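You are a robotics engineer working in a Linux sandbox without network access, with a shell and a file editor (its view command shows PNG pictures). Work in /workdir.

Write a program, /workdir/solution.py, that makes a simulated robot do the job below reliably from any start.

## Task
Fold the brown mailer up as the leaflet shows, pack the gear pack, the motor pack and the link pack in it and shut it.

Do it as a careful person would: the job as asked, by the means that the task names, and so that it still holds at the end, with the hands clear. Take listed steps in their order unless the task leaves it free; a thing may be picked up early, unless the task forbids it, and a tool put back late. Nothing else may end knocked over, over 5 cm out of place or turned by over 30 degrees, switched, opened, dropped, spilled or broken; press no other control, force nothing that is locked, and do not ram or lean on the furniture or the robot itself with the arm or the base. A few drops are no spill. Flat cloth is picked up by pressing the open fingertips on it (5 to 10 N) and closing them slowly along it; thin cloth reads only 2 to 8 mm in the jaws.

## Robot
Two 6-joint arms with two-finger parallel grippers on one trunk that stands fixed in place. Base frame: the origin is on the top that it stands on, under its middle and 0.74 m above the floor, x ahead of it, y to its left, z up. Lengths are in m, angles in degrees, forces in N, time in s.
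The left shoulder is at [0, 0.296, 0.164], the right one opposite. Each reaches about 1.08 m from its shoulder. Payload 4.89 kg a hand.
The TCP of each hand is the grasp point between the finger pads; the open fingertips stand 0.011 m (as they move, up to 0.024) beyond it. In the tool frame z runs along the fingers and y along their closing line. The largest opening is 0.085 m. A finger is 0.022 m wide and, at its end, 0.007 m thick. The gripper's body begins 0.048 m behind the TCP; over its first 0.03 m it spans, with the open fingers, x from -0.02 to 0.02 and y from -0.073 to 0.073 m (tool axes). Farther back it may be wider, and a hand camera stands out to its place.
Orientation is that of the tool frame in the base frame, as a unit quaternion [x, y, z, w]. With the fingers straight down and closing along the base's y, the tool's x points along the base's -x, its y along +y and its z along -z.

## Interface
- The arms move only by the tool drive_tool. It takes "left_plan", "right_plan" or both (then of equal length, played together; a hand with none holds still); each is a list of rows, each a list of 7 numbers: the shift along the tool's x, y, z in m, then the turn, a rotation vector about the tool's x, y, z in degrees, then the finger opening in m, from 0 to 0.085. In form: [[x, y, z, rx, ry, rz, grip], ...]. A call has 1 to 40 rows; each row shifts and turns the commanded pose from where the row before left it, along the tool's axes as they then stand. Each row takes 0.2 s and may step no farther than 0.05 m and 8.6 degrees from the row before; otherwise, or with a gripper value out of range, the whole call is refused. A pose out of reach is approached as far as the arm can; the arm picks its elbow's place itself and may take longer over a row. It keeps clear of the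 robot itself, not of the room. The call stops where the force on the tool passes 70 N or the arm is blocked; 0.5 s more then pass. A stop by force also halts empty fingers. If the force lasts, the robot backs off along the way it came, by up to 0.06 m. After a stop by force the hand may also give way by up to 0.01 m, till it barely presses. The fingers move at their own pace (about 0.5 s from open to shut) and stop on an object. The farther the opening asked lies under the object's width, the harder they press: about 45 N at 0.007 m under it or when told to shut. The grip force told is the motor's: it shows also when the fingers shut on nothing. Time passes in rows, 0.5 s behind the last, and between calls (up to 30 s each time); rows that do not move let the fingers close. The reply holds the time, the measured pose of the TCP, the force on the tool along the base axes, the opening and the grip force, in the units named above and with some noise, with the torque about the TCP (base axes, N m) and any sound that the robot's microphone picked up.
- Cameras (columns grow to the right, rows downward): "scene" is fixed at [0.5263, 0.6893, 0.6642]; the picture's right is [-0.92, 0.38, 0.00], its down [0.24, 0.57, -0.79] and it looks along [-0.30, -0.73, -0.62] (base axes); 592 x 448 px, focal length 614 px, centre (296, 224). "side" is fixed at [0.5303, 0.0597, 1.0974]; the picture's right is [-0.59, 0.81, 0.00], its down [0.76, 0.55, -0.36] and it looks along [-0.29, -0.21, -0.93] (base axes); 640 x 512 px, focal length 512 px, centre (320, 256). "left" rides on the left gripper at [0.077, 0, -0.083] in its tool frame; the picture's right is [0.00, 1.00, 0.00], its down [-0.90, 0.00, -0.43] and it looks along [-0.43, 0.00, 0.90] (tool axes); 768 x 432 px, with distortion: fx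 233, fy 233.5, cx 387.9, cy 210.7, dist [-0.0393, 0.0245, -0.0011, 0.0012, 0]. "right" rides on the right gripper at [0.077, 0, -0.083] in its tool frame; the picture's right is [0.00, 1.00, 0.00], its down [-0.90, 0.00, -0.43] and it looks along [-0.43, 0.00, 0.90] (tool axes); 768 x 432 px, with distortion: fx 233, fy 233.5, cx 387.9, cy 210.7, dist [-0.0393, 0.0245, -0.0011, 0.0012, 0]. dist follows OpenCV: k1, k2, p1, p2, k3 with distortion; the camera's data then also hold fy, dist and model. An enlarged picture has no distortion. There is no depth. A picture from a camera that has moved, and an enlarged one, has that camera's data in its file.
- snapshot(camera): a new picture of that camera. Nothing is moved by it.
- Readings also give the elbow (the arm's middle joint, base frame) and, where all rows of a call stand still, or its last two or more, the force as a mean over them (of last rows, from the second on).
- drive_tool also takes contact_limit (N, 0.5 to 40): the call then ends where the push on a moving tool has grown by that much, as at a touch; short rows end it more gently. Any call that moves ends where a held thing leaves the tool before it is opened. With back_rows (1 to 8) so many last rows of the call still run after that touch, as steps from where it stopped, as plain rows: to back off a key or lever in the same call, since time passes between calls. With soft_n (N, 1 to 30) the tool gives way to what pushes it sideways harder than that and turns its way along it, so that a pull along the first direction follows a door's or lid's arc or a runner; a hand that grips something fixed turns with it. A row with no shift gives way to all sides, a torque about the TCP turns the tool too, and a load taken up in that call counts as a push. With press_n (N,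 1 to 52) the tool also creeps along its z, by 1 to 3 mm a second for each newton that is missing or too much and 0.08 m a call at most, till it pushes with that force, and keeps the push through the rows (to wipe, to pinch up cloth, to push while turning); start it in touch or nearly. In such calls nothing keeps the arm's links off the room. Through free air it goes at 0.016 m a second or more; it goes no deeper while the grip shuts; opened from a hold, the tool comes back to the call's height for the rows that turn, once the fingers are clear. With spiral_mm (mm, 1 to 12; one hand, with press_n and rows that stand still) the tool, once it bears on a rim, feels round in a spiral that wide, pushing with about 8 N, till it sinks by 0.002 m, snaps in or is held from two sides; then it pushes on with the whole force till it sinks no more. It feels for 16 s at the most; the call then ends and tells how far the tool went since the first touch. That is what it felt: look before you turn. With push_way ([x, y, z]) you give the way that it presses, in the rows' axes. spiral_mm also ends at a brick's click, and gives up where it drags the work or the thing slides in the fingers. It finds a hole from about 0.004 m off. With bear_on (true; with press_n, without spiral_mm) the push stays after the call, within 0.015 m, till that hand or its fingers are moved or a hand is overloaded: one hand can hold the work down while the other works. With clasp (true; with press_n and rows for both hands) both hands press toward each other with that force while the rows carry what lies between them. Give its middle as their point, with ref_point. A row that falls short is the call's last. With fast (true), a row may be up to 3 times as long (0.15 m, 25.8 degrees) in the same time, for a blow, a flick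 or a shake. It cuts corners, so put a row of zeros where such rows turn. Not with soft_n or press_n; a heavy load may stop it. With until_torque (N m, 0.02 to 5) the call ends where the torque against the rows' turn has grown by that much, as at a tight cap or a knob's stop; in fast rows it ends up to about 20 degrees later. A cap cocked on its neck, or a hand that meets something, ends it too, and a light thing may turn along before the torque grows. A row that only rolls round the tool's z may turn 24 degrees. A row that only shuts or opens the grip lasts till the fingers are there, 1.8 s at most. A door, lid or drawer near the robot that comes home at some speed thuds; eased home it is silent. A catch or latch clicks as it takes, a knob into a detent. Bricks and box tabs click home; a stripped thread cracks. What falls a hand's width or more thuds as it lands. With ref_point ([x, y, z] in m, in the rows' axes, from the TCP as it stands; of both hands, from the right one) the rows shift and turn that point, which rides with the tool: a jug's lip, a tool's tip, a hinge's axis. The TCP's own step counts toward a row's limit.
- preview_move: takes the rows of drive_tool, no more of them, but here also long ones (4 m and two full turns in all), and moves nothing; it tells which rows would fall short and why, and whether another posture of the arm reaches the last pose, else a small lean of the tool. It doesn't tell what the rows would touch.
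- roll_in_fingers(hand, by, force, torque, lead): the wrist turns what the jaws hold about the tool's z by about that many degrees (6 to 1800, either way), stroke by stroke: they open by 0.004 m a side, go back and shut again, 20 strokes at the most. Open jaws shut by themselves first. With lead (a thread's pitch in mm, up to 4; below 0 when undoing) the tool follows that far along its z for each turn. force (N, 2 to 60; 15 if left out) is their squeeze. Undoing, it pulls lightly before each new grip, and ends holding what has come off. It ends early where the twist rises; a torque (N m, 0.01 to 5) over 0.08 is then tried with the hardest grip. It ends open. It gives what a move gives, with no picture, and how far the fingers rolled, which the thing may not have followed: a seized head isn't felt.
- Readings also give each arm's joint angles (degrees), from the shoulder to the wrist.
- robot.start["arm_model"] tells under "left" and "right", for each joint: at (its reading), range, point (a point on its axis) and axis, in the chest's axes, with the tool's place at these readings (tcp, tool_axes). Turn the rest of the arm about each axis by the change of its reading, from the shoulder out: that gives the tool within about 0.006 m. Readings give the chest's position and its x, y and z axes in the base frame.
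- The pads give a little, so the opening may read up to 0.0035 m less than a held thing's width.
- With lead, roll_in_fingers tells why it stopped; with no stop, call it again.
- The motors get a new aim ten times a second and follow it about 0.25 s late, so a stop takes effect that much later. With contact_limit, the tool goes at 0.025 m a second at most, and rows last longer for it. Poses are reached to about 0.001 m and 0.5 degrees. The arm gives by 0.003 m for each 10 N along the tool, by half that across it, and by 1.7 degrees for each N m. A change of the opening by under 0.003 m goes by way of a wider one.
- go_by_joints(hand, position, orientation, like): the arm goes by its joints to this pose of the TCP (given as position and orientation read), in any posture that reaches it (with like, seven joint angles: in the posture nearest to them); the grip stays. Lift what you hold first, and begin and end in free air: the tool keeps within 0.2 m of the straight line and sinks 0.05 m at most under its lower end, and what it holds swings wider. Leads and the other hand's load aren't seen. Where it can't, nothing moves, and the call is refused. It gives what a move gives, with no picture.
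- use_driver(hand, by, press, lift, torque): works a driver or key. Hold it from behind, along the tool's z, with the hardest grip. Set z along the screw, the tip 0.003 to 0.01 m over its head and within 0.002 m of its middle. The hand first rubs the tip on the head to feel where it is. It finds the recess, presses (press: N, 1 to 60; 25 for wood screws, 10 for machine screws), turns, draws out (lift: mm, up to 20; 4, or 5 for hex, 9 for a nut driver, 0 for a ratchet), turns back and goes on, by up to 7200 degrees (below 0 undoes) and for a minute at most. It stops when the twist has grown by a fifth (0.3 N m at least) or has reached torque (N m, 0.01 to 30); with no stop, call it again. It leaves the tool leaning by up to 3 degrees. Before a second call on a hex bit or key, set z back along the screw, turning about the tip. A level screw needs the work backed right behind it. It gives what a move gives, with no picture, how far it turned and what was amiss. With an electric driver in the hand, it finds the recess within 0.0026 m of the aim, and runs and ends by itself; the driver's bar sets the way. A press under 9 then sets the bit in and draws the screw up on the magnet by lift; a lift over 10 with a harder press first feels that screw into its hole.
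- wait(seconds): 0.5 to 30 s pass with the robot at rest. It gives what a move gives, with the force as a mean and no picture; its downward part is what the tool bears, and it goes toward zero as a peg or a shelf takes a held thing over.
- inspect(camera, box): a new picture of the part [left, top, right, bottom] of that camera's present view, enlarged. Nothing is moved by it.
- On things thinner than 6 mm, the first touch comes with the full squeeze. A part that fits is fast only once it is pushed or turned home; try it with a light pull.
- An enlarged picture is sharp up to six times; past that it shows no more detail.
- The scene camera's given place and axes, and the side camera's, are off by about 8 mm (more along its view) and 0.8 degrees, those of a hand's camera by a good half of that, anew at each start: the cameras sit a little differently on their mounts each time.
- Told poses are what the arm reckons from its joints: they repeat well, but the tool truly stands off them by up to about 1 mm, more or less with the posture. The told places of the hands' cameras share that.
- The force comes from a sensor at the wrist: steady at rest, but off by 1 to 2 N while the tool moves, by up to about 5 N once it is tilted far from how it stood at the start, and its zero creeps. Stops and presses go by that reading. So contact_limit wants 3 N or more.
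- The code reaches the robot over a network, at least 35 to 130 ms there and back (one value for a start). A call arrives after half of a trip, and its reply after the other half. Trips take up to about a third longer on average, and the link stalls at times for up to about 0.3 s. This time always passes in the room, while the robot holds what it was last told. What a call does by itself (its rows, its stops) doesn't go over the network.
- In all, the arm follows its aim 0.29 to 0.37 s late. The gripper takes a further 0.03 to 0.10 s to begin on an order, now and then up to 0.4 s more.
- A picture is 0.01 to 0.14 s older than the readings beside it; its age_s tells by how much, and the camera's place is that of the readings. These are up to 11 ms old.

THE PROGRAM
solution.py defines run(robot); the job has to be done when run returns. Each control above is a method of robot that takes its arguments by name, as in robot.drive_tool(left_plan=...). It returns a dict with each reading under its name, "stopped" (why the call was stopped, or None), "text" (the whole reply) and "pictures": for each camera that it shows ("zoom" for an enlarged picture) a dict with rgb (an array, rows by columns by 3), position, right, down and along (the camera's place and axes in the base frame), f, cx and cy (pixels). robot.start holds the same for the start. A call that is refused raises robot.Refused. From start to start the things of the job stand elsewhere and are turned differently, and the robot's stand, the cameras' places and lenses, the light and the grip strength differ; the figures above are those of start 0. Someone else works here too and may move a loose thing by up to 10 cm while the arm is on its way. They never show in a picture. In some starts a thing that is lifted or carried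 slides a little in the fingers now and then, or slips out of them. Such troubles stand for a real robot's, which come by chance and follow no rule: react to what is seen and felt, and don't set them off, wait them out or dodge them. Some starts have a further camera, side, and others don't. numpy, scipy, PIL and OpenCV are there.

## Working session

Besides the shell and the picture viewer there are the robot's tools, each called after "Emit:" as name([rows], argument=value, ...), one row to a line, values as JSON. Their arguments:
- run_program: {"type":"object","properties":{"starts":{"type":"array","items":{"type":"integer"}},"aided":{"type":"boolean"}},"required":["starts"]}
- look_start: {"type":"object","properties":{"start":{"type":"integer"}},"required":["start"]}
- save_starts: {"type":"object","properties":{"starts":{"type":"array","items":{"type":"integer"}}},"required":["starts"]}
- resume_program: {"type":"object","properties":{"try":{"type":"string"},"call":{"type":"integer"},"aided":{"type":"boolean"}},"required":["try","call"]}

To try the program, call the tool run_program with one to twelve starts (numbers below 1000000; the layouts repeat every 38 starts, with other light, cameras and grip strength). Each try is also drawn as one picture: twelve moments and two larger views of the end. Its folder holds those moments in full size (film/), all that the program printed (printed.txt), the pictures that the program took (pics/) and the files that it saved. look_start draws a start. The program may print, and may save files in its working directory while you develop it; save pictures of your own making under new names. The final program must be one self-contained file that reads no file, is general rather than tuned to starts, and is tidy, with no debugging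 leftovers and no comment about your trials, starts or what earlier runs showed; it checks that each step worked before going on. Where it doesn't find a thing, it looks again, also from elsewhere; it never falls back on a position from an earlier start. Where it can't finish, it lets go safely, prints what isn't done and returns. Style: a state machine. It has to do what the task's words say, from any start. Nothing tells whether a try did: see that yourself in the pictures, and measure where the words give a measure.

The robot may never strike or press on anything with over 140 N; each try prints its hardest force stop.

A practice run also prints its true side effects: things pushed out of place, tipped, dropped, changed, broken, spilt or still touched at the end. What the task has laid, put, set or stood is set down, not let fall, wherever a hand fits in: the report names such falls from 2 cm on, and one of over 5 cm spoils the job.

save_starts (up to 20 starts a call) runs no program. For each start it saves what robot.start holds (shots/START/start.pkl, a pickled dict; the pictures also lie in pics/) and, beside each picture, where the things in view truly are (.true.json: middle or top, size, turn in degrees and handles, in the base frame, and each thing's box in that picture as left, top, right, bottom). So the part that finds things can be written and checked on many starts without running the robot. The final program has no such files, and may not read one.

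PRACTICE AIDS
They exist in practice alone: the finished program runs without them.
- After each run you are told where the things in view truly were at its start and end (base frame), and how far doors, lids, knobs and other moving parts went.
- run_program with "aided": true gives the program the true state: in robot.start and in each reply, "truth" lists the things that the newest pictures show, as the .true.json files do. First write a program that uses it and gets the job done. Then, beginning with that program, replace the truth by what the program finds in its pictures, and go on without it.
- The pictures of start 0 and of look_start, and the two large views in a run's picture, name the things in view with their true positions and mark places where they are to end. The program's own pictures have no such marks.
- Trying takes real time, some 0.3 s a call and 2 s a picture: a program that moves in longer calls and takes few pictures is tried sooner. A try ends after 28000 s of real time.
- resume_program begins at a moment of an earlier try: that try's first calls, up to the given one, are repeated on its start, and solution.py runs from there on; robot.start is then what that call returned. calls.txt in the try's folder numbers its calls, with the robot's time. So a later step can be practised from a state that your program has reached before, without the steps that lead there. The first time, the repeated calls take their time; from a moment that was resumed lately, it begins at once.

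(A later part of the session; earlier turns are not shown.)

```bash
cd /workdir && cat dev/parts/d_fold.py dev/parts/g_job.py dev/parts/z_run.py
```

```text
# ---------------------------------------------------------------- folding

class Folder:
    """The strokes that fold the mailer."""

    SETTING_ROWS = 22

    # For each angle of an ear: the hand's lean outward and backward, the bearing of its camera, and
    # its tip's height and distance from the crease. A push high up would tip the ear's wall.
    EAR_STROKES = {
        1: ((10, 52, 10, -90, 17, 50), (50, 44, 6, -90, 16, 48), (90, 40, 3, -90, 15, 43),
            (125, 36, -3, -90, 14, 45), (152, 28, -16, -80, 12, 50)),
        -1: ((-45, -11, -11, -115, 22, 50), (0, -3, -15, -90, 17, 50), (45, 10, -11, -45, 16, 50),
             (90, 15, 0, 0, 16, 50), (125, 13, 11, 24, 14, 50), (152, 8, 20, 36, 11, 50))}

    def __init__(self, rig, eyes):
        self.rig, self.eyes = rig, eyes

    @property
    def box(self):
        return self.eyes.box

    def hand(self, side):
        """The hand that is nearer to this side of the mailer."""
        return HANDS[int(side * self.box.R[1, 0] < 0)]

    def hold_down(self, hand, pose, force=30, over=150):
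        self.rig.travel({hand: shifted(pose, 30 * Z)}, over)
        self.rig.move(hand, shifted(pose, 2 * Z))
        self.rig.press(hand, force)
        if self.rig.force(hand)[2] < force / 2 or abs(self.rig.pose(hand).p[2] - pose.p[2]) > 6:
            raise Trouble('the holding hand does not bear on the card')

    def let_go(self, hand, height=150):
        self.rig.take_stock(hand)
        aim = self.rig.aim[hand]
        self.rig.move(hand, shifted(aim, max(height - aim.p[2], 10) * Z), speed=200)

    def rub_up(self, hand, rim, inward, camera, radius):
        """Find the rim of a flat panel with the side of a fingertip, rub it up and let it go.

        The panel is left with enough of a crease for the fingertip to get under it.
        """
        rig, box = self.rig, self.box

        def at(point):
            return box.pose(point, camera, edge=inward)

        rig.move(hand, at(rim - 7 * inward + 5 * Z))
        rig.move(hand, at(rim - 7 * inward - 2 * Z), speed=8, contact_limit=4)
        level = box.tip(rig.pose(hand))[2] * Z
        for _ in range(3):
            rig.move(hand, at(rim + 5 * inward + level), speed=8, contact_limit=7)
            touch = box.tip(rig.pose(hand), edge=inward)
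            rig.move(hand, at(touch + 2 * inward), speed=10)
            if (box.tip(rig.pose(hand), edge=inward) - touch) @ inward < 0.9 and self.push(hand, inward) > 2.5:
                break
            level = level + 0.2 * Z
        else:
            raise Trouble('the fingertip met no rim')
        arc = [touch + (np.interp(a, (0, 6, 30), (2, 3, 3.4)) + radius * (1 - cos(a))) * inward + radius * sin(a) * Z
               for a in np.linspace(0, 52, 14)]
        rig.move(hand, *map(at, arc), speed=50, flow=True, rest=5)
        held = self.push(hand, inward) > 2.5
        rig.move(hand, at(arc[-1] - 45 * inward), at(rim - 20 * inward + 25 * Z))
        return held, touch

    def pry(self, hand, rim, inward, camera):
        """Where the rim slipped off early: slide one finger under it and bend the panel farther."""
        def at(ahead, height):
            return self.box.pose(rim + ahead * inward + height * Z, camera, 45, -42 * inward[:2], jaw=-inward)

        self.rig.travel({hand: at(-18, 30)}, 70)
        self.rig.move(hand, at(-12, 6))
        if self.rig.move(hand, at(12, 6), speed=20, contact_limit=9):
            self.rig.move(hand, at(-18, 30))
            raise Trouble('the finger did not get under the rim')
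        self.rig.move(hand, at(21, 20), at(28, 35), at(37, 45), speed=60, flow=True, rest=6)
        self.rig.move(hand, at(-25, 45))

    def push(self, hand, way):
        """How hard a hand pushes along a direction of the mailer's frame."""
        return -self.rig.force(hand) @ self.box.R @ way

    def scoop(self, hinge, inward, camera, radius):
        """Poses that bring a leaning fingertip under a raised rim and on to the panel's face."""
        def at(angle, tilt, depth, back=0):
            rim = hinge - (radius * cos(angle) + 1.5 * sin(angle) + back) * inward + radius * sin(angle) * Z
            return self.box.pose(rim + depth * (sin(tilt) * inward - cos(tilt) * Z), camera, 0,
                                 -tilt * inward[:2], edge=inward)

        return [at(20, 24, 14, 18), at(20, 24, 14), at(35, 35, 17), at(50, 40, 19)]

    def wall_point(self, end, x, angle, radius=58):
        """A point on the outside of the front or back wall when that is folded so far."""
        return vec(x, end * (HALF_WIDTH + radius * cos(angle) + 1.5 * sin(angle)),
                   1.5 + radius * sin(angle) - 1.5 * cos(angle))

    def crease_wall(self, hand, at):
        """Push a wall nearly flat on the floor, give the crease time to set and let it come back."""
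        self.rig.move(hand, *map(at, np.linspace(70, 169, 16)), speed=60, flow=True, rest=self.SETTING_ROWS)
        self.rig.move(hand, *map(at, np.linspace(169, 72, 12)), speed=80, flow=True)

    def hold_back(self, side):
        """Hold the flat blank down astride the back wall's crease, clear of the front wall's sweep."""
        self.hold_down(self.hand(side), self.box.pose((side * 60, 66, 3), side * X, 85, (side * 6, 0), edge=side * X), 40)

    def raise_front(self, side):
        rig, box, hand = self.rig, self.box, self.hand(side)
        hinge = vec(side * 45, -HALF_WIDTH, 0)
        scoop, rim = self.scoop(hinge, Y, Y, DEPTH), hinge - DEPTH * Y
        rig.travel({hand: box.pose(rim + (0, -25, 40), Y)}, 120)
        raised = self.eyes.angles['wall', -1] > 18
        if self.eyes.angles['wall', -1] < 6:
            raised, rim = self.rub_up(hand, rim, Y, Y, DEPTH)
        if not raised:
            self.pry(hand, rim, Y, side * X)
            rig.travel({hand: scoop[0]}, 70)
        rig.move(hand, *scoop, speed=60)
        self.crease_wall(hand, lambda angle: box.pose(self.wall_point(-1, hinge[0], angle, 55), Y, 0,
                                                      (0, np.interp(angle, (70, 150), (-38, -4))), edge=Y))
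        self.let_go(hand)

    def pinch(self, hand, what):
        self.rig.move(hand, regrip(self.rig.aim[hand], 0), rest=2)
        if not 0.8 < self.rig.pose(hand).grip < 6:
            raise Trouble(f'the fingers did not close on {what}')

    def route(self):
        """The frames by which the mailer gets to where it is folded: lid outward, over the table's edge."""
        goal, pivot = Frame(min(325, self.eyes.edge - 72), 0, -90), vec(0, 57, 0)
        start, end, turn = self.box.to_base(pivot), goal.to_base(pivot), (goal.yaw - self.box.yaw + 60) % 360 - 60
        course = [(start + (end - start) * share, self.box.yaw) for share in np.linspace(0, 1, 8)]
        course += [(end, self.box.yaw + turn * share) for share in np.linspace(0, 1, 31)[1:]]
        return [Frame(*(centre - rot(Z, yaw) @ pivot)[:2], yaw) for centre, yaw in course]

    def slide(self):
        """Take the mailer by its front wall and slide it along its route. The right hand keeps hold."""
        def at(box, grip=0):
            return box.pose((78 - 28 * (self.eyes.angles['ear', 1, -1] > 30), -HALF_WIDTH, 48), X, grip, (8, 0))

        route = self.route()
        self.rig.travel({'right': shifted(at(self.box, 36), 45 * Z)}, 130)
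        self.rig.move('right', at(self.box, 36))
        self.pinch('right', 'the front wall')
        self.rig.move('right', *map(at, route), speed=120, flow=True)
        self.eyes.box = route[-1]

    def release(self, hand, grip=30, height=150):
        self.rig.take_stock(hand)
        self.rig.move(hand, self.rig.aim[hand]._replace(grip=grip))
        self.let_go(hand, height)

    def hold_front(self, side):
        """Hold the floor down just behind the front wall, clear of the back wall's sweep."""
        self.hold_down(self.hand(side), self.box.pose((side * 48, -39, 3), -Y, 60), 35)

    def raise_back(self, side):
        rig, box, hand = self.rig, self.box, self.hand(side)

        def under(y, z, tilt=60, x=35, swing=0):
            return box.pose((side * x, y, z), (side * cos(swing), -sin(swing), 0), 0,
                            tilt * vec(side * sin(swing), cos(swing)), edge=-Y)

        def at(angle):
            return under(*self.wall_point(1, 0, angle)[1:], np.interp(angle, (70, 150), (78, 42)))

        rig.travel({hand: under(305, 40, 66, 118, 55)}, 130)
        rig.move(hand, under(305, -80, 66, 118, 55), under(280, -80, 66, 62, 55), speed=200)
        rig.move(hand, under(268, 0, 72, 60, 55), under(250, 60, 82, 58, 50), under(222, 102, 88, 52, 35),
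                 under(200, 88, 88, 45, 15), under(160, 60, 86, 38, 5), under(122, 42, 80), at(70), flow=True)
        self.crease_wall(hand, at)
        rig.move(hand, under(200, 55, 78, 60), under(230, 60, 78, 250), speed=200)
        rig.move(hand, box.pose((side * 280, 150, 90), side * X, 0, (0, 35)),
                 box.pose((side * 250, 0, 110), vec(side, -1, 0)), speed=300, turn=100, fast=True, flow=True)

    def hold_floor(self, side):
        """Hold the floor down between the walls, out of the way of work on the other side."""
        self.hold_down(self.hand(side), self.box.pose((side * 66, 0, 3), side * X, 30, (side * 5, 0), edge=side * X))

    def ear_pose(self, side, end, angle):
        angles, *columns = np.transpose(self.EAR_STROKES[end])
        out, back, camera, height, radius = (np.interp(angle, angles, column) for column in columns)
        ear = vec(side * cos(angle), -end * sin(angle), 0)
        pose = self.box.pose(vec(side * 105, end * HALF_WIDTH, height) + radius * ear,
                             (side * cos(camera), sin(camera), 0), 0, (side * out, back))
        face = self.box.R @ (side * sin(angle), end * cos(angle), 0)
        return shifted(pose, face * (1.5 + np.abs(face @ pose.R) @ (11, 7, 0)))

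    def fold_ear(self, side, end, goal=152):
        rig, box, hand = self.rig, self.box, self.hand(side)
        start = -30 if end > 0 else -62
        stroke = [self.ear_pose(side, end, angle) for angle in np.linspace(start, goal, 24)]
        if end > 0:
            entry = [shifted(stroke[0], box.R @ (side * x, 38, z)) for x, z in ((50, 10), (0, 0))]
        else:
            entry = [shifted(stroke[0], z * Z) for z in (55, 0)]
        rig.travel({hand: entry[0]}, 110)
        rig.move(hand, entry[1], speed=150)
        rig.move(hand, *stroke, speed=70, flow=True, rest=self.SETTING_ROWS)
        rig.move(hand, *stroke[:10:-1], shifted(stroke[11], box.R @ (side * 15, -15 * (end > 0), 70)), flow=True)

    @staticmethod
    def strip_point(side, outer, fold, reach):
        """A point on the inner wall, `reach` from its crease, at these angles of the strip."""
        run = [(DEPTH, outer), (6.7, outer + fold / 4), (reach, outer + fold), (1.5, outer + fold - 90)]
        return vec(side * (HALF_LENGTH + sum(length * cos(a) for length, a in run)), 0,
                   1.5 + sum(length * sin(a) for length, a in run))

    def crease_inner(self, side):
        """Bend the inner wall up a little. The outer is pinned, or the strip would buckle."""
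        rig, box, hand, inward = self.rig, self.box, self.hand(side), -side * X
        edge = vec(side * 259, 10, 0)
        rig.travel({hand: box.pose(edge - 15 * inward + 40 * Z, -inward)}, 110)
        self.hold_down(other(hand), box.pose((side * 150, 0, 3), inward, 60, (-side * 11, 0), edge=inward), 35, 110)
        held, rim = self.rub_up(hand, edge, inward, -inward, 73)
        if not held:
            self.pry(hand, rim, inward, -Y)
            rig.travel({hand: box.pose(edge - 25 * inward + 25 * Z, -inward)}, 70)

    def raise_side(self, side):
        """Bring the outer wall upright by a push low on the inner one, and let it come half way back."""
        rig, box, hand, inward = self.rig, self.box, self.hand(side), -side * X

        def at(outer, fold, reach, tilt):
            return box.pose(self.strip_point(side, outer, fold, reach), -inward, 0, (side * tilt, 0), edge=inward)

        rig.move(hand, *self.scoop(vec(side * 186, 0, 0), inward, -inward, 73), at(0, 72, 50, 40), at(0, 74, 37, 38),
                 speed=60)
        rig.move(hand, *[at(a, 72, 37, 38 - a / 3.5) for a in np.linspace(8, 86, 9)], speed=70, flow=True, rest=10)
        rig.move(hand, at(75, 62, 37, 14), at(58, 46, 37, 18), at(40, 28, 37, 22), at(30, 20, 37, 24), flow=True)

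    def roll_side(self, side):
        """One finger wipes the inner wall over while the other backs the outer; then they close."""
        rig, box, hand, inward = self.rig, self.box, self.hand(side), -side * X

        def pushing(outer, fold, reach, tilt, grip):
            point = self.strip_point(side, outer, fold, reach) + 7 * vec(side * cos(tilt), 0, -sin(tilt))
            point += (0, 22, 7 * sin(max(outer + fold + tilt - 180, 0)))
            return box.pose(point, -Y, grip, (side * tilt, 0), jaw=inward)

        def backing(outer, radius, tilt, grip):
            point = (side * (HALF_LENGTH + radius * cos(outer) + 2 * sin(outer)), 22, radius * sin(outer) - 2 * cos(outer))
            return box.pose(point, -Y, grip, (side * tilt, 0), jaw=-inward)

        rig.travel({hand: box.pose((side * 215, 22, 66), side * X, 0, (side * 24, 0))}, 170)
        rig.move(hand, pushing(32, 22, 42, 36, 52), turn=110, fast=True)
        rig.clicks = 0
        rig.move(hand, pushing(45, 34, 41, 40, 52), pushing(58, 52, 41, 42, 52), pushing(68, 72, 41, 42, 52),
                 backing(74, 52, 40, 52), backing(82, 52, 32, 52), backing(90, 52, 24, 52), speed=70, flow=True)
        rig.move(hand, backing(90, 44, 14, 48), backing(90, 33, 0, 40), backing(90, 24, 0, 34), backing(90, 16, 0, 28),
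                 speed=40)
        rig.move(hand, *[backing(90, 16, 0, grip) for grip in (23, 18, 13)], box.pose((side * 105, 22, 16), -Y, 3), rest=2)
        if rig.pose(hand).grip > 18:
            raise Trouble('the inner wall does not come down')
        rig.move(hand, box.pose((side * 104, 22, 16), -Y, 14), rest=1)
        rig.move(hand, box.pose((side * 104, 22, 35), -Y, 14, (0, -18)),
                 box.pose((side * 104, 22, 38), -Y, 14, (0, -35)), flow=True)

    def seat_side(self, side):
        """Keep the rolled wall between the fingers and press its tabs home with the edge of the palm."""
        rig, hand = self.rig, self.hand(side)
        rig.move(hand, rig.aim[hand]._replace(grip=3), rest=2)
        rig.take_stock(hand)
        astride = shifted(rig.aim[hand], self.box.R @ (0.8 * side, 0, 0))
        for grip in (9, 8, 9.5, 7):
            rig.move(hand, astride._replace(grip=grip), shifted(astride, -9 * Z)._replace(grip=grip), speed=30)
            for force, squeeze in ((25, 0), (50, 0), (50, 1.5), (50, 5)):
                rig.aim[hand] = rig.aim[hand]._replace(grip=grip - squeeze)
                rig.press(hand, force)
                if rig.clicks and force > 25:
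                    return
            rig.move(hand, astride._replace(grip=13), astride, speed=30)
        raise Trouble('the tabs did not click home')

    def hold_ears(self, side):
        """Press on the two ears of a side and draw them together: that sets front and back upright."""
        rig, hand = self.rig, self.hand(side)

        def at(y, height, grip):
            return self.box.pose((side * 107, y, height), side * X, grip)

        rig.travel({hand: at(5, 100, 85)}, 150)
        rig.move(hand, at(5, 80, 85))
        rig.move(hand, *[at(5 - 0.7 * k, 71 - 0.7 * k, 85 - 4 * k) for k in range(7)], speed=15)
        rig.press(hand, 32)

    def hold_ridge(self, side):
        self.hold_down(self.hand(side), self.box.pose((side * 105, 0, 76), side * X, 60), 32)

    def leave_side(self, side):
        hand = self.hand(side)
        self.rig.take_stock(hand)
        aim = self.rig.aim[hand]
        self.rig.move(hand, shifted(aim, 6 * Z)._replace(grip=15), shifted(aim, 12 * Z)._replace(grip=26), speed=20)
        self.let_go(hand, 170)


# ---------------------------------------------------------------- the job

class State(Enum):
    SURVEY = 'finding the mailer and the packs'
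    FRONT_WALL = 'raising the front wall'
    BACK_WALL = 'raising the back wall'
    RIGHT_EARS = 'folding the right ears in'
    LEFT_EARS = 'folding the left ears in'
    LEFT_OUTER = 'raising the left side wall'
    RIGHT_OUTER = 'raising the right side wall'
    RIGHT_INNER = 'rolling the right inner wall over'
    LEFT_INNER = 'rolling the left inner wall over'
    GEAR = 'packing the gear pack'
    LINK = 'packing the link pack'
    MOTOR = 'packing the motor pack'
    RIGHT_WING = 'folding the right wing in'
    LEFT_WING = 'folding the left wing in'
    SHUT = 'tucking the lid in'
    DONE = 'done'


class Job:
    """Each state does one step and checks it. Success leads to the next state, trouble to another try."""

    TRIES = 4

    def __init__(self, robot):
        self.rig = Rig(robot)
        self.eyes = Eyes(self.rig)
        self.folder = Closer(self.rig, self.eyes)
        self.packer = Packer(self.rig, self.eyes)
        self.states = {
            State.SURVEY: (self.eyes.survey, State.FRONT_WALL),
            State.FRONT_WALL: (self.front_wall, State.BACK_WALL),
            State.BACK_WALL: (self.back_wall, State.RIGHT_EARS),
            State.RIGHT_EARS: (partial(self.ears, 1), State.LEFT_EARS),
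            State.LEFT_EARS: (partial(self.ears, -1), State.LEFT_OUTER),
            State.LEFT_OUTER: (partial(self.outer_wall, -1), State.RIGHT_OUTER),
            State.RIGHT_OUTER: (partial(self.outer_wall, 1), State.RIGHT_INNER),
            State.RIGHT_INNER: (partial(self.inner_wall, 1), State.LEFT_INNER),
            State.LEFT_INNER: (partial(self.inner_wall, -1), State.GEAR),
            State.GEAR: (partial(self.pack, 'gear'), State.LINK),
            State.LINK: (partial(self.pack, 'link'), State.MOTOR),
            State.MOTOR: (partial(self.pack, 'motor'), State.RIGHT_WING),
            State.RIGHT_WING: (partial(self.wing, 1), State.LEFT_WING),
            State.LEFT_WING: (partial(self.wing, -1), State.SHUT),
            State.SHUT: (self.shut, State.DONE)}

    def run(self, state=State.SURVEY):
        failures = 0
        while state is not State.DONE:
            step, following = self.states[state]
            try:
                if failures and self.eyes.box:
                    self.eyes.watch()
                step()
                state, failures = following, 0
            except Trouble as trouble:
                print(f'Trouble with {state.value}: {trouble}')
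                failures += 1
                self.withdraw()
                if failures == self.TRIES:
                    left = list(State)[list(State).index(state):-1]
                    print('Not done:', ', '.join(state.value for state in left))
                    return
        print('The mailer is folded, packed and shut.')

    def withdraw(self):
        """Set down what is held, let go of the mailer and lift both hands clear."""
        rig, folder, packer = self.rig, self.folder, self.packer
        if packer.held:
            grasp, place = packer.held
            if rig.pose(grasp.hand).grip > grasp.width - 4.5:
                with suppress(Trouble):
                    packer.put(place)
            packer.held = None
            rig.loaded.clear()
        for hand in sorted(HANDS, key=lambda hand: rig.force(hand)[2]):
            pose = rig.pose(hand)
            with suppress(Trouble):
                if pose.R[0, 2] < -0.8 and self.eyes.box.tip(pose)[1] > 0 and pose.p[2] < 130:
                    folder.leave_back(-FLANK[hand])
                folder.release(hand, min(pose.grip + 14, 85), 220)

    def require(self, crease, least, what):
        if self.eyes.angles[crease] < least:
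            raise Trouble(f'{what} stands at only {self.eyes.angles[crease]:.0f} degrees')

    def clear_way(self):
        """Park the packs that the mailer or the hands would run into."""
        eyes, packer, route = self.eyes, self.packer, self.folder.route()
        swept = [frame.to_base(panel) for frame in route for panel in mailer_shape({('wall', -1): 90})]
        swept += [eyes.box.to_base(panel) for panel in mailer_shape({})] + [route[-1].to_base(block((630, 120, 0)))]
        free, moved = Clearance(swept), False
        for name, size in PACKS.items():
            for _ in range(self.TRIES):
                if not eyes.packs[name]:
                    eyes.search(name)
                if free(eyes.packs[name].to_base(block(size))) > 10:
                    break
                moved = True
                self.park(name, swept)
            else:
                raise Trouble(f'the {name} pack is still in the way')
        return moved

    def park(self, name, solids):
        grasp, spot = self.packer.parking(name, self.eyes.packs[name], solids)
        if self.packer.approach(name, grasp):
            self.packer.pick(name, grasp)
            self.packer.put(spot)
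            self.eyes.packs[name] = find_pack(self.eyes.look(grasp.hand), name, self.eyes.table())

    def front_wall(self):
        eyes, folder = self.eyes, self.folder
        self.clear_way()
        eyes.watch()
        side = -1 if eyes.box.origin[1] * eyes.box.R[1, 0] > 60 else 1
        folder.hold_back(-side)
        folder.raise_front(side)
        folder.let_go(folder.hand(-side))
        eyes.watch((('wall', -1), 90, 0, 120), *[(('ear', side, -1), -35, -60, 10) for side in SIGNS])
        self.require(('wall', -1), 80, 'the front wall')

    def back_wall(self):
        eyes, folder = self.eyes, self.folder
        folder.slide()
        eyes.watch(hands=['left'])
        folder.hold_front(-1)
        folder.release('right')
        folder.raise_back(1)
        eyes.watch((('wall', 1), 82, 0, 100), ('lid', -40, -70, 0), hands=['right'])
        self.require(('wall', 1), 70, 'the back wall')

    def ears(self, side):
        eyes, folder = self.eyes, self.folder
        folder.let_go(folder.hand(-side), 110)
        folder.hold_floor(-side)
        for end in (-1, 1):
            if eyes.angles['ear', side, end] < 50:
                folder.fold_ear(side, end)
        folder.let_go(folder.hand(-side))
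        eyes.watch(*[(('ear', side, end), 85, -50, 100) for end in SIGNS])
        for end in SIGNS:
            self.require(('ear', side, end), 50, 'an ear')

    def outer_wall(self, side):
        eyes, folder, holder = self.eyes, self.folder, self.folder.hand(-side)
        folder.crease_inner(side)
        folder.let_go(holder, 110)
        folder.hold_floor(-side)
        folder.raise_side(side)
        folder.let_go(holder)
        eyes.angles['ridge', side] = 8
        eyes.watch((('outer', side), 40, 0, 70), (('inner', side), 25, 0, 60))
        self.require(('outer', side), 20, 'the side wall')

    def inner_wall(self, side):
        eyes, folder = self.eyes, self.folder
        if eyes.angles['inner', -side] == 90:
            folder.hold_ridge(-side)
        else:
            folder.hold_ears(-side)
        folder.roll_side(side)
        folder.let_go(folder.hand(-side), 170)
        folder.seat_side(side)
        folder.leave_side(side)
        eyes.angles.update({(wall, side): 90 for wall in STRIP} | {('ear', side, end): 90 for end in SIGNS})
        eyes.watch((('outer', side), 90, 20, 70))
        self.require(('outer', side), 90, 'the side wall')

    def pack(self, name):
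        eyes, packer = self.eyes, self.packer
        x = packer.BERTHS.get(name, -3.5)
        for _ in range(self.TRIES):
            if eyes.packed(name):
                return
            if not eyes.packs[name]:
                eyes.search(name)
            grasp = next((grasp for grasp in packer.grasps(name, eyes.packs[name]) if grasp.fits_in), None)
            if not grasp:
                self.park(name, [eyes.box.to_base(block((400, 340, 0)))])
            elif packer.approach(name, grasp):
                packer.pick(name, grasp)
                packer.stow(x)
                eyes.watch()
        if not eyes.packed(name):
            raise Trouble(f'the {name} pack is not in the mailer')

    def wing(self, side):
        eyes, folder = self.eyes, self.folder
        if folder.lid < -22:
            folder.raise_lid(side)
            eyes.watch(('lid', -3, -60, 30))
            self.require('lid', -22, 'the lid')
        folder.hold_lid(-side)
        folder.fold_wing(side)
        folder.release(folder.hand(-side), 40, 320)
        eyes.watch(('lid', 0, -30, 30), (('wing', side), 92, 0, 120))
        self.require(('wing', side), 80, 'the wing')

    def shut(self):
        eyes, folder = self.eyes, self.folder
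        folder.back_stop(-1)
        if eyes.angles['tuck'] < 40:
            folder.fold_tuck(1)
        folder.shut(1)
        folder.leave_back(-1)
        eyes.angles['tuck'] = 90
        eyes.watch(('lid', 92, 0, 90), ('tuck', 90, 40, 90))
        self.require('lid', 85, 'the lid')
        self.require('tuck', 80, 'the tuck flap')


def run(robot):
    Job(robot).run()
```

```bash
cd /workdir && cat dev/parts/c_model.py dev/parts/c_sight.py
```

```text
# ---------------------------------------------------------------- the things

HALF_LENGTH, HALF_WIDTH, DEPTH, CARD = 108.3, 66.5, 73.0, 3.0
LID_LENGTH = 129.0
STRIP = ('outer', 'ridge', 'inner')
PACKS = {'gear': vec(90, 55, 16), 'link': vec(70, 48, 16), 'motor': vec(80, 44, 17)}

Panel = namedtuple('Panel', 'parent hinge axis outline')


def blank():
    """The panels of the flat blank, each after the one that it hangs on."""
    def mirrored(half):
        return half + [(-x, y) for x, y in reversed(half)]

    def strip(side, half):
        return [(side * x, y) for y, x in mirrored([(y, x) for x, y in half])]

    panels = {'floor': (None, (0, 0), X, mirrored([(108.3, -66.5), (108.3, 66.5)]))}
    for end in SIGNS:
        panels['wall', end] = 'floor', (0, end * 66.5), end * X, mirrored([(105, end * 66.5), (105, end * 139.5)])
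    panels['lid'] = ('wall', 1), (0, 139.5), X, mirrored([(97, 139.5), (97, 268.5)])
    panels['tuck'] = 'lid', (0, 268.5), X, mirrored([(92, 268.5), (92, 318), (87, 330), (75, 335)])
    for side in SIGNS:
        axis = -side * Y
        for end in SIGNS:
            panels['ear', side, end] = ('wall', end), (side * 105, 0), axis, [
                (side * x, end * y) for x, y in ((105, 69.5), (167, 69.5), (167, 122), (142, 135), (105, 138))]
        panels['outer', side] = 'floor', (side * 108.3, 0), axis, strip(side, [(108.3, 67.5), (181.3, 67.5)])
        panels['ridge', side] = ('outer', side), (side * 181.3, 0), axis, strip(side, [(181.3, 63.4), (188, 63.4)])
        panels['inner', side] = ('ridge', side), (side * 188, 0), axis, strip(
            side, [(188, 63.2), (259, 60.5), (259, 47), (261.5, 46), (261.5, 24.5), (259, 23.5)])
        panels['wing', side] = 'lid', (side * 97, 0), axis, [
            (side * x, y) for x, y in ((97, 141.5), (110, 144), (123, 151), (140, 166.6), (160.5, 196),
                                       (160.5, 239.5), (97, 262))]
    return {name: Panel(parent, vec(*hinge, CARD / 2), axis, np.c_[outline, np.full(len(outline), CARD / 2)])
            for name, (parent, hinge, axis, outline) in panels.items()}


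PANELS = blank()


def unfold(angles):
    """The turn and shift that take each panel from the flat blank to its place at these angles."""
    places = {None: (np.eye(3), np.zeros(3))}
    turns = Rotation.from_rotvec([panel.axis * angles.get(name, 0) for name, panel in PANELS.items()], degrees=True)
    for (name, panel), turn in zip(PANELS.items(), turns.as_matrix()):
        R, t = places[panel.parent]
        places[name] = R @ turn, t + R @ (panel.hinge - turn @ panel.hinge)
    return [places[name] for name in PANELS]


def mailer_shape(angles):
    """The corners of each panel in the mailer's frame."""
    return [panel.outline @ R.T + t for panel, (R, t) in zip(PANELS.values(), unfold(angles))]


def block(size, lift=0):
    """The corners of a block that stands over the origin."""
    return np.array(list(product((-0.5, 0.5), (-0.5, 0.5), (0, 1)))) * size + lift * Z


def rim_points(spacing=5):
    """Points along the rims of the flat blank: their panel's number, their place and the rim's way."""
    rims = [(number, a + (b - a) * share, unit(b - a))
            for number, panel in enumerate(PANELS.values())
            for a, b in zip(panel.outline, np.roll(panel.outline, 1, axis=0))
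            for share in np.linspace(0, 1, int(np.linalg.norm(b - a) / spacing) + 2)[1:-1]]
    return tuple(map(np.array, zip(*rims)))


# ---------------------------------------------------------------- sight

def grid(xs, ys, spacing, height=0):
    x, y = np.meshgrid(np.arange(*xs, spacing), np.arange(*ys, spacing))
    return np.c_[x.ravel(), y.ravel(), np.full(x.size, height)].astype(float)


class Camera:
    """What has been learnt of a camera: the table's colour in it and the error of its mount."""

    def __init__(self):
        self.white, self.mount = None, np.zeros(6)


class View:
    """One picture. Its colours are log ratios: `warm` is nil on the table, `rosy` on table and card."""

    def __init__(self, picture, camera, hand=None):
        self.camera = camera
        self.position = np.array(picture['position']) * 1000
        self.axes = np.array([picture[key] for key in ('right', 'down', 'along')])
        self.focal = vec(picture['f'], picture.get('fy') or picture['f'])
        self.centre = vec(picture['cx'], picture['cy']) - 0.5
        self.dist = np.zeros(5) if picture.get('dist') is None else picture['dist']
        rgb = cv2.GaussianBlur(np.asarray(picture['rgb'], np.float32), (0, 0), 0.7)
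        self.size = rgb.shape[:2]
        if camera.white is None:
            seen = self.sample(rgb, grid((100, 350), (-460, 460), 10))
            grey = seen[(seen.min(axis=1) > 40) & (seen.min(axis=1) > 0.75 * seen.max(axis=1))]
            camera.white = np.median(grey / grey.mean(axis=1)[:, None], axis=0) if len(grey) else np.ones(3)
        red, green, blue = np.moveaxis(np.log(rgb / camera.white.astype(np.float32) + 4), 2, 0)
        self.warm, self.rosy = red - blue, 0.59 * red + 0.41 * blue - green
        self.hidden = (red < np.log(50)) & (np.abs(self.warm) < 0.3) & (self.rosy < 0.15)
        self.hidden = cv2.morphologyEx(self.hidden.astype(np.uint8), cv2.MORPH_OPEN, np.ones((5, 5))) > 0
        if hand is not None:
            self.hidden |= self.paint(gripper_shape(hand)) > 0

    def project(self, points):
        """Columns and rows of points in the base frame."""
        mount = self.camera.mount
        seen = ((points - self.position) @ self.axes.T - mount[:3]) @ cv2.Rodrigues(np.radians(mount[3:]))[0]
        x, y = (seen[:, :2] / np.maximum(seen[:, 2:], 1)).T
        r2 = np.minimum(x * x + y * y, 5)
        k1, k2, p1, p2, k3 = self.dist
        swell = 1 + r2 * (k1 + r2 * (k2 + r2 * k3)) + 2 * np.clip(p1 * y + p2 * x, -0.1, 0.1)
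        return np.c_[x * swell + p2 * r2, y * swell + p1 * r2] * self.focal + self.centre

    def sample(self, image, points):
        """The values of an image at points in the base frame; zero out of view."""
        column, row = np.rint(self.project(points)).astype(int).T
        inside = (row >= 0) & (row < self.size[0]) & (column >= 0) & (column < self.size[1])
        return (image[row * inside, column * inside].T * inside).T

    def paint(self, solids):
        """The pixels that these convex solids cover."""
        canvas = np.zeros(self.size, np.uint8)
        corners = np.rint(8 * np.clip(self.project(np.vstack(solids)), -3000, 3000)).astype(np.int32)
        for part in np.split(corners, np.cumsum([len(solid) for solid in solids[:-1]], dtype=int)):
            cv2.fillConvexPoly(canvas, cv2.convexHull(part), 1, shift=3)
        return canvas

    def votes(self, thing):
        """For each pixel: 1 where a thing shows, -1 where it does not and 0 where it could be hidden."""
        if thing == 'mailer':
            shows = (self.warm > 0.3) & (np.abs(self.rosy) < 0.11)
        elif thing == 'gear':
            shows = filled((self.warm < -0.6) & (self.rosy > -0.25))
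        else:
            weight = np.clip(self.rosy - 0.2, 0, 0.2) * ~self.hidden
            bluish = cv2.GaussianBlur((self.rosy - 0.59 * self.warm) * weight, (0, 0), 5) > 0
            shows = filled((self.rosy > 0.11) & ~self.hidden & (bluish == (thing == 'link')))
        return np.where(self.hidden, 0, np.where(shows, 1, -1)).astype(np.int8)


def filled(mask):
    """The larger patches of a mask with their hollows filled: a pack's colour runs round a white label."""
    whole = np.zeros(mask.shape, np.uint8)
    for patch in cv2.findContours(mask.astype(np.uint8), cv2.RETR_EXTERNAL, cv2.CHAIN_APPROX_SIMPLE)[0]:
        if cv2.contourArea(patch) > 40:
            cv2.fillConvexPoly(whole, cv2.convexHull(patch), 1)
    return whole > 0


def gripper_shape(pose):
    """Solids round the fingers and the palm, a little too large."""
    half, reach = pose.grip / 2, finger_reach(pose.grip)
    tip = [(17, half - 6, reach + 7), (17, half + 14, reach + 7), (19, half - 6, reach - 42), (19, half + 24, reach - 38)]
    link = [(22, half - 6, reach - 42), (22, half + 36, reach - 42), (24, 80, -70), (24, 4, -72)]
    palm = [(24, 0, -56), (24, 34, -56), (24, 34, -75), (24, 0, -75)]
    return [np.array([(flank * x, finger * y, z) for x, y, z in part for flank in SIGNS]) @ pose.R.T + pose.p
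            for part in (tip, link, palm) for finger in SIGNS]


def agreement(polls, frame, shape):
    """The sum of the votes under a shape's outline, over pairs of a view and its votes."""
    solids = [frame.to_base(solid) for solid in shape]
    return sum(cv2.sumElems(view.paint(solids).view(np.int8) * votes)[0] for view, votes in polls)


def climb(polls, frame, shape, steps, radius):
    """Shift and turn a shape, by ever smaller steps, to where it agrees best with the votes."""
    place = vec(*frame.origin[:2], frame.yaw)
    best = agreement(polls, frame, shape)
    for step in steps:
        moved = True
        while moved:
            moved = False
            for way, sign in product(np.diag((step, step, np.degrees(step / radius))), SIGNS):
                score = agreement(polls, Frame(*place + sign * way), shape)
                if score > best:
                    best, place, moved = score, place + sign * way, True
    return Frame(*place), best


class OutlineFit:
    """Fits the mailer's place, the angles of its creases and the cameras' mounts to its outline."""

    NUMBER, POINT, WAY = rim_points()

    def __init__(self, views, frame, angles, slack, cameras=()):
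        self.views, self.angles, self.creases, self.cameras = views, dict(angles), list(slack), cameras
        self.start = np.concatenate([(*frame.origin[:2], frame.yaw), [angles.get(name, 0) for name in slack],
                                     *[camera.mount for camera in cameras]])
        self.spread = np.concatenate([(20, 20, 10), list(slack.values()), *[(6, 6, 6, 1, 1, 1)] * len(cameras)])
        values = self.start.copy()
        for reach in (9, 6, 4, 3, 3):
            self._adopt(values)
            matches = [self._match(view, reach) for view in views]
            miss = self._miss(matches, values)
            slopes = np.column_stack([(self._miss(matches, values + 0.05 * way) - miss) / 0.05
                                      for way in np.eye(len(values))])
            step = np.zeros(len(values))
            for _ in range(8):
                weights = 0.2 / (1 + ((miss + slopes @ step) / (reach / 5)) ** 2)
                step = np.linalg.solve(slopes.T * weights @ slopes + np.diag(self.spread ** -2.0),
                                       (self.start - values) / self.spread ** 2 - slopes.T * weights @ miss)
            values += step
        self.residual = self._miss(matches, values)
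        self.matched = np.sum(np.abs(self.residual) < 1.5)
        self.share = self.matched / max(sum(match[-1] for match in matches), 1)
        self.matches = matches

    def _adopt(self, values):
        self.frame = Frame(*values[:3])
        self.angles.update(zip(self.creases, values[3:]))
        for camera, mount in zip(self.cameras, values[3 + len(self.creases):].reshape(-1, 6)):
            camera.mount = mount.copy()
        self.turns, shifts = (np.array(part)[self.NUMBER] for part in zip(*unfold(self.angles)))
        self.points = self.frame.to_base(np.einsum('nij,nj->ni', self.turns, self.POINT) + shifts)

    def _match(self, view, reach):
        """Look across each rim that should stand against the background for the place where the card ends."""
        faces = self.turns[:, :, 2] @ self.frame.R.T
        skin = faces * CARD / 2 * np.sign(np.sum(faces * (view.position - self.points), axis=1))[:, None]
        at = view.project(self.points + skin)
        way = view.project(self.points + skin + np.einsum('nij,nj->ni', self.turns, self.WAY) @ self.frame.R.T) - at
        out = way[:, ::-1] * (1, -1) / (np.linalg.norm(way, axis=1)[:, None] + 1e-9)

        def across(image, offsets, beyond):
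            where = at[:, None] + out[:, None] * np.reshape(offsets, (-1, 1))
            return map_coordinates(image.astype(np.float32), where.T[::-1], order=1, cval=beyond).T

        covered = across(view.paint([self.frame.to_base(solid) for solid in mailer_shape(self.angles)]),
                         (-6, -3.5, 3.5, 6), 0) @ (1, 1, -1, -1)
        out *= np.sign(covered)[:, None]
        offsets = np.arange(-reach - 1.5, reach + 1.6, 0.5)
        due = (np.abs(covered) > 1.9) & (across(view.hidden, offsets, 1).max(axis=1) < 0.5)
        profile = across(np.clip(view.warm, 0, 0.55), offsets, 0)
        drop = profile[:, :-6] - profile[:, 6:]
        peak = np.argmax(drop, axis=1)
        found = due & (drop.max(axis=1) > 0.17) & (peak > 0) & (peak < drop.shape[1] - 1)
        hump = np.clip(drop - 0.7 * drop.max(axis=1)[:, None], 0, None)
        hump *= np.abs(np.arange(drop.shape[1]) - peak[:, None]) < 5
        edge = at + out * (hump @ offsets[3:-3] / (hump.sum(axis=1) + 1e-9))[:, None]
        return found, skin[found], edge[found], out[found], due.sum()

    def _miss(self, matches, values):
        self._adopt(values)
        return np.concatenate([np.sum((view.project(self.points[found] + skin) - edge) * out, axis=1)
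                               for view, (found, skin, edge, out, _) in zip(self.views, matches)])


def find_mailer(views, angles, near=None):
    """The mailer's rough place: sought from `near`, or else all over the table."""
    polls, shape = [(view, view.votes('mailer')) for view in views], mailer_shape(angles)
    if near is None:
        cells = grid((-50, 520), (-500, 500), 10, CARD)
        cells = cells[sum(view.sample(votes, cells) for view, votes in polls) > 0]
        if len(cells) < 100:
            raise Trouble('the mailer is not in sight')
        middle = np.mean([panel.mean(axis=0) for panel in shape], axis=0)
        near = max((Frame(*(cells.mean(axis=0) - rot(Z, yaw) @ middle)[:2], yaw) for yaw in range(-180, 180, 10)),
                   key=lambda frame: agreement(polls, frame, shape))
    return climb(polls, near, shape, (16, 8, 4, 2), 200)[0]


def find_angle(views, frame, angles, crease, low, high):
    """The angle of a crease. The one that was expected stands unless another agrees clearly better."""
    polls = [(view, view.votes('mailer')) for view in views]
    return max(np.r_[angles[crease], np.arange(low, high + 1, 4)],
               key=lambda angle: agreement(polls, frame, mailer_shape({**angles, crease: angle}))
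               - 2 * abs(angle - angles[crease]))


def find_pack(views, name, cells, screens=()):
    """A pack's place on one of the cells, or None. `screens` has the solids that hide it in each view."""
    size = PACKS[name]
    polls, shape = [(view, view.votes(name)) for view in views], [block(size, cells[0, 2])]
    for (view, votes), solids in zip(polls, screens):
        if solids:
            votes[view.paint(solids) > 0] = 0
    tally = np.array([view.sample(votes, cells + size[2] * Z) for view, votes in polls])
    cells = cells[2 * (tally > 0).sum(axis=0) > (tally < 0).sum(axis=0)]
    if len(cells) < 12:
        return None
    close = np.linalg.norm(cells[:, None] - cells, axis=2) < 50
    x, y, _ = cells[close[np.argmax(close.sum(axis=1))]].mean(axis=0)
    frame = max((Frame(x, y, yaw) for yaw in range(0, 180, 10)), key=lambda frame: agreement(polls, frame, shape))
    frame = climb(polls, frame, shape, (6, 3, 1.5, 0.6), 35)[0]
    for view, votes in polls:
        if agreement([(view, votes)], frame, shape) > 0.4 * view.paint([frame.to_base(shape[0])]).sum() > 60:
            return frame
    return None


def find_table_edge(views):
    """How far ahead the table ends; infinite where no edge shows."""
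    xs, steps = np.arange(300, 580, 2), []
    cells = grid((300, 580), (-480, 480), 2)
    for view in views:
        clear = view.sample(~view.hidden & (np.abs(view.warm) < 0.25), cells).reshape(-1, len(xs))
        warm = view.sample(view.warm, cells).reshape(-1, len(xs))
        steps.append(np.ma.array(warm[:, 6:] - warm[:, :-6], mask=~(clear[:, 6:] & clear[:, :-6])))
    step = np.convolve(np.ma.median(np.ma.vstack(steps), axis=0).filled(0), np.ones(5) / 5, 'same')
    return xs[np.argmax(step) + 3] if step.max() > 0.04 else np.inf


class Eyes:
    """Takes the pictures and keeps what they showed: the mailer's place and angles, the packs, the table."""

    # Where the left hand looks from: x, y, z and the bearing of its camera. The right hand mirrors it.
    SURVEY = ((430, 230, 280, 5), (300, 190, 250, 90), (330, 190, 220, 180))
    SEARCH = ((330, 330, 260, 180), (210, 170, 240, 135), (370, 480, 250, 150), (430, 230, 280, 5))

    def __init__(self, rig):
        self.rig, self.cameras = rig, defaultdict(Camera)
        self.views, self.box, self.edge = [], None, np.inf
        self.angles, self.packs = dict.fromkeys(PANELS, 0), {}

    def look(self, *names):
        return [View(self.rig.robot.snapshot(camera=name)['pictures'][name], self.cameras[name],
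                     self.rig.pose(name) if name in HANDS else None) for name in names]

    def look_from(self, x, y, z, camera, hands=HANDS, middle=0):
        self.rig.travel({hand: ROOM.pose((x, middle + FLANK[hand] * y, z), (cos(camera), FLANK[hand] * sin(camera), 0), 85)
                         for hand in hands}, z)
        return self.look(*hands)

    def survey(self):
        """Find everything. The flat blank, seen from several sides, also tells how the cameras sit."""
        self.views = views = [view for place in self.SURVEY for view in self.look_from(*place)]
        fit = OutlineFit(views, find_mailer(views, self.angles), self.angles, {}, [self.cameras[hand] for hand in HANDS])
        if fit.share < 0.8:
            self.cameras.clear()
            raise Trouble('the pictures do not agree on where the mailer lies')
        self.box, self.edge = fit.frame, find_table_edge(views)
        self.packs = {name: find_pack(views, name, self.table()) for name in PACKS}

    def table(self):
        return grid((-80, min(self.edge, 520)), (-660, 660), 5)

    def watch(self, *creases, hands=HANDS):
        """Look at the mailer from above. Each of `creases` has been moved: (name, expected, least, most)."""
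        x, y, _ = self.box.origin
        self.views = views = self.look_from(max(x, 300) - 30, 180, 220, 90, hands, np.clip(y, -60, 60))
        self.angles.update((name, expected) for name, expected, _, _ in creases)
        for name, _, least, most in creases:
            self.angles[name] = find_angle(views, self.box, self.angles, name, least, most)
        slack = {name: 6 for name, angle in self.angles.items()
                 if name != 'floor' and not (name[0] in STRIP and angle in (0, 90))}
        fit = OutlineFit(views, self.box, self.angles, slack)
        if fit.share < 0.75:
            again = OutlineFit(views, find_mailer(views, self.angles, self.box), self.angles, slack)
            fit = max(fit, again, key=lambda fit: fit.share)
        if fit.share < 0.45:
            raise Trouble('the mailer does not look as it should')
        self.box, self.angles = fit.frame, fit.angles

    def search(self, name):
        """Find a pack on the table, from one place after another."""
        fixed = [camera for camera in self.rig.robot.start['pictures'] if camera not in HANDS]
        rounds = chain((self.look_from(*place) for place in self.SEARCH), map(self.look, fixed))
        for view in chain.from_iterable(rounds):
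            self.packs[name] = find_pack([view], name, self.table())
            if self.packs[name]:
                return
        raise Trouble(f'the {name} pack is not in sight')

    def packed(self, name):
        """Where the last pictures of the mailer show a pack in it, or None."""
        walls = dict(zip(PANELS, mailer_shape(self.angles)))
        screens = []
        for view in self.views:
            x, y, _ = self.box.to_local(view.position)
            near = [(wall, side) for wall in STRIP for side in SIGNS if side * x > 100]
            near += [('wall', end) for end in SIGNS if end * y > HALF_WIDTH]
            screens.append([self.box.to_base(walls[wall]) for wall in near])
        return find_pack(self.views, name, self.box.to_base(grid((-96, 100), (-60, 64), 4, CARD)), screens)
```

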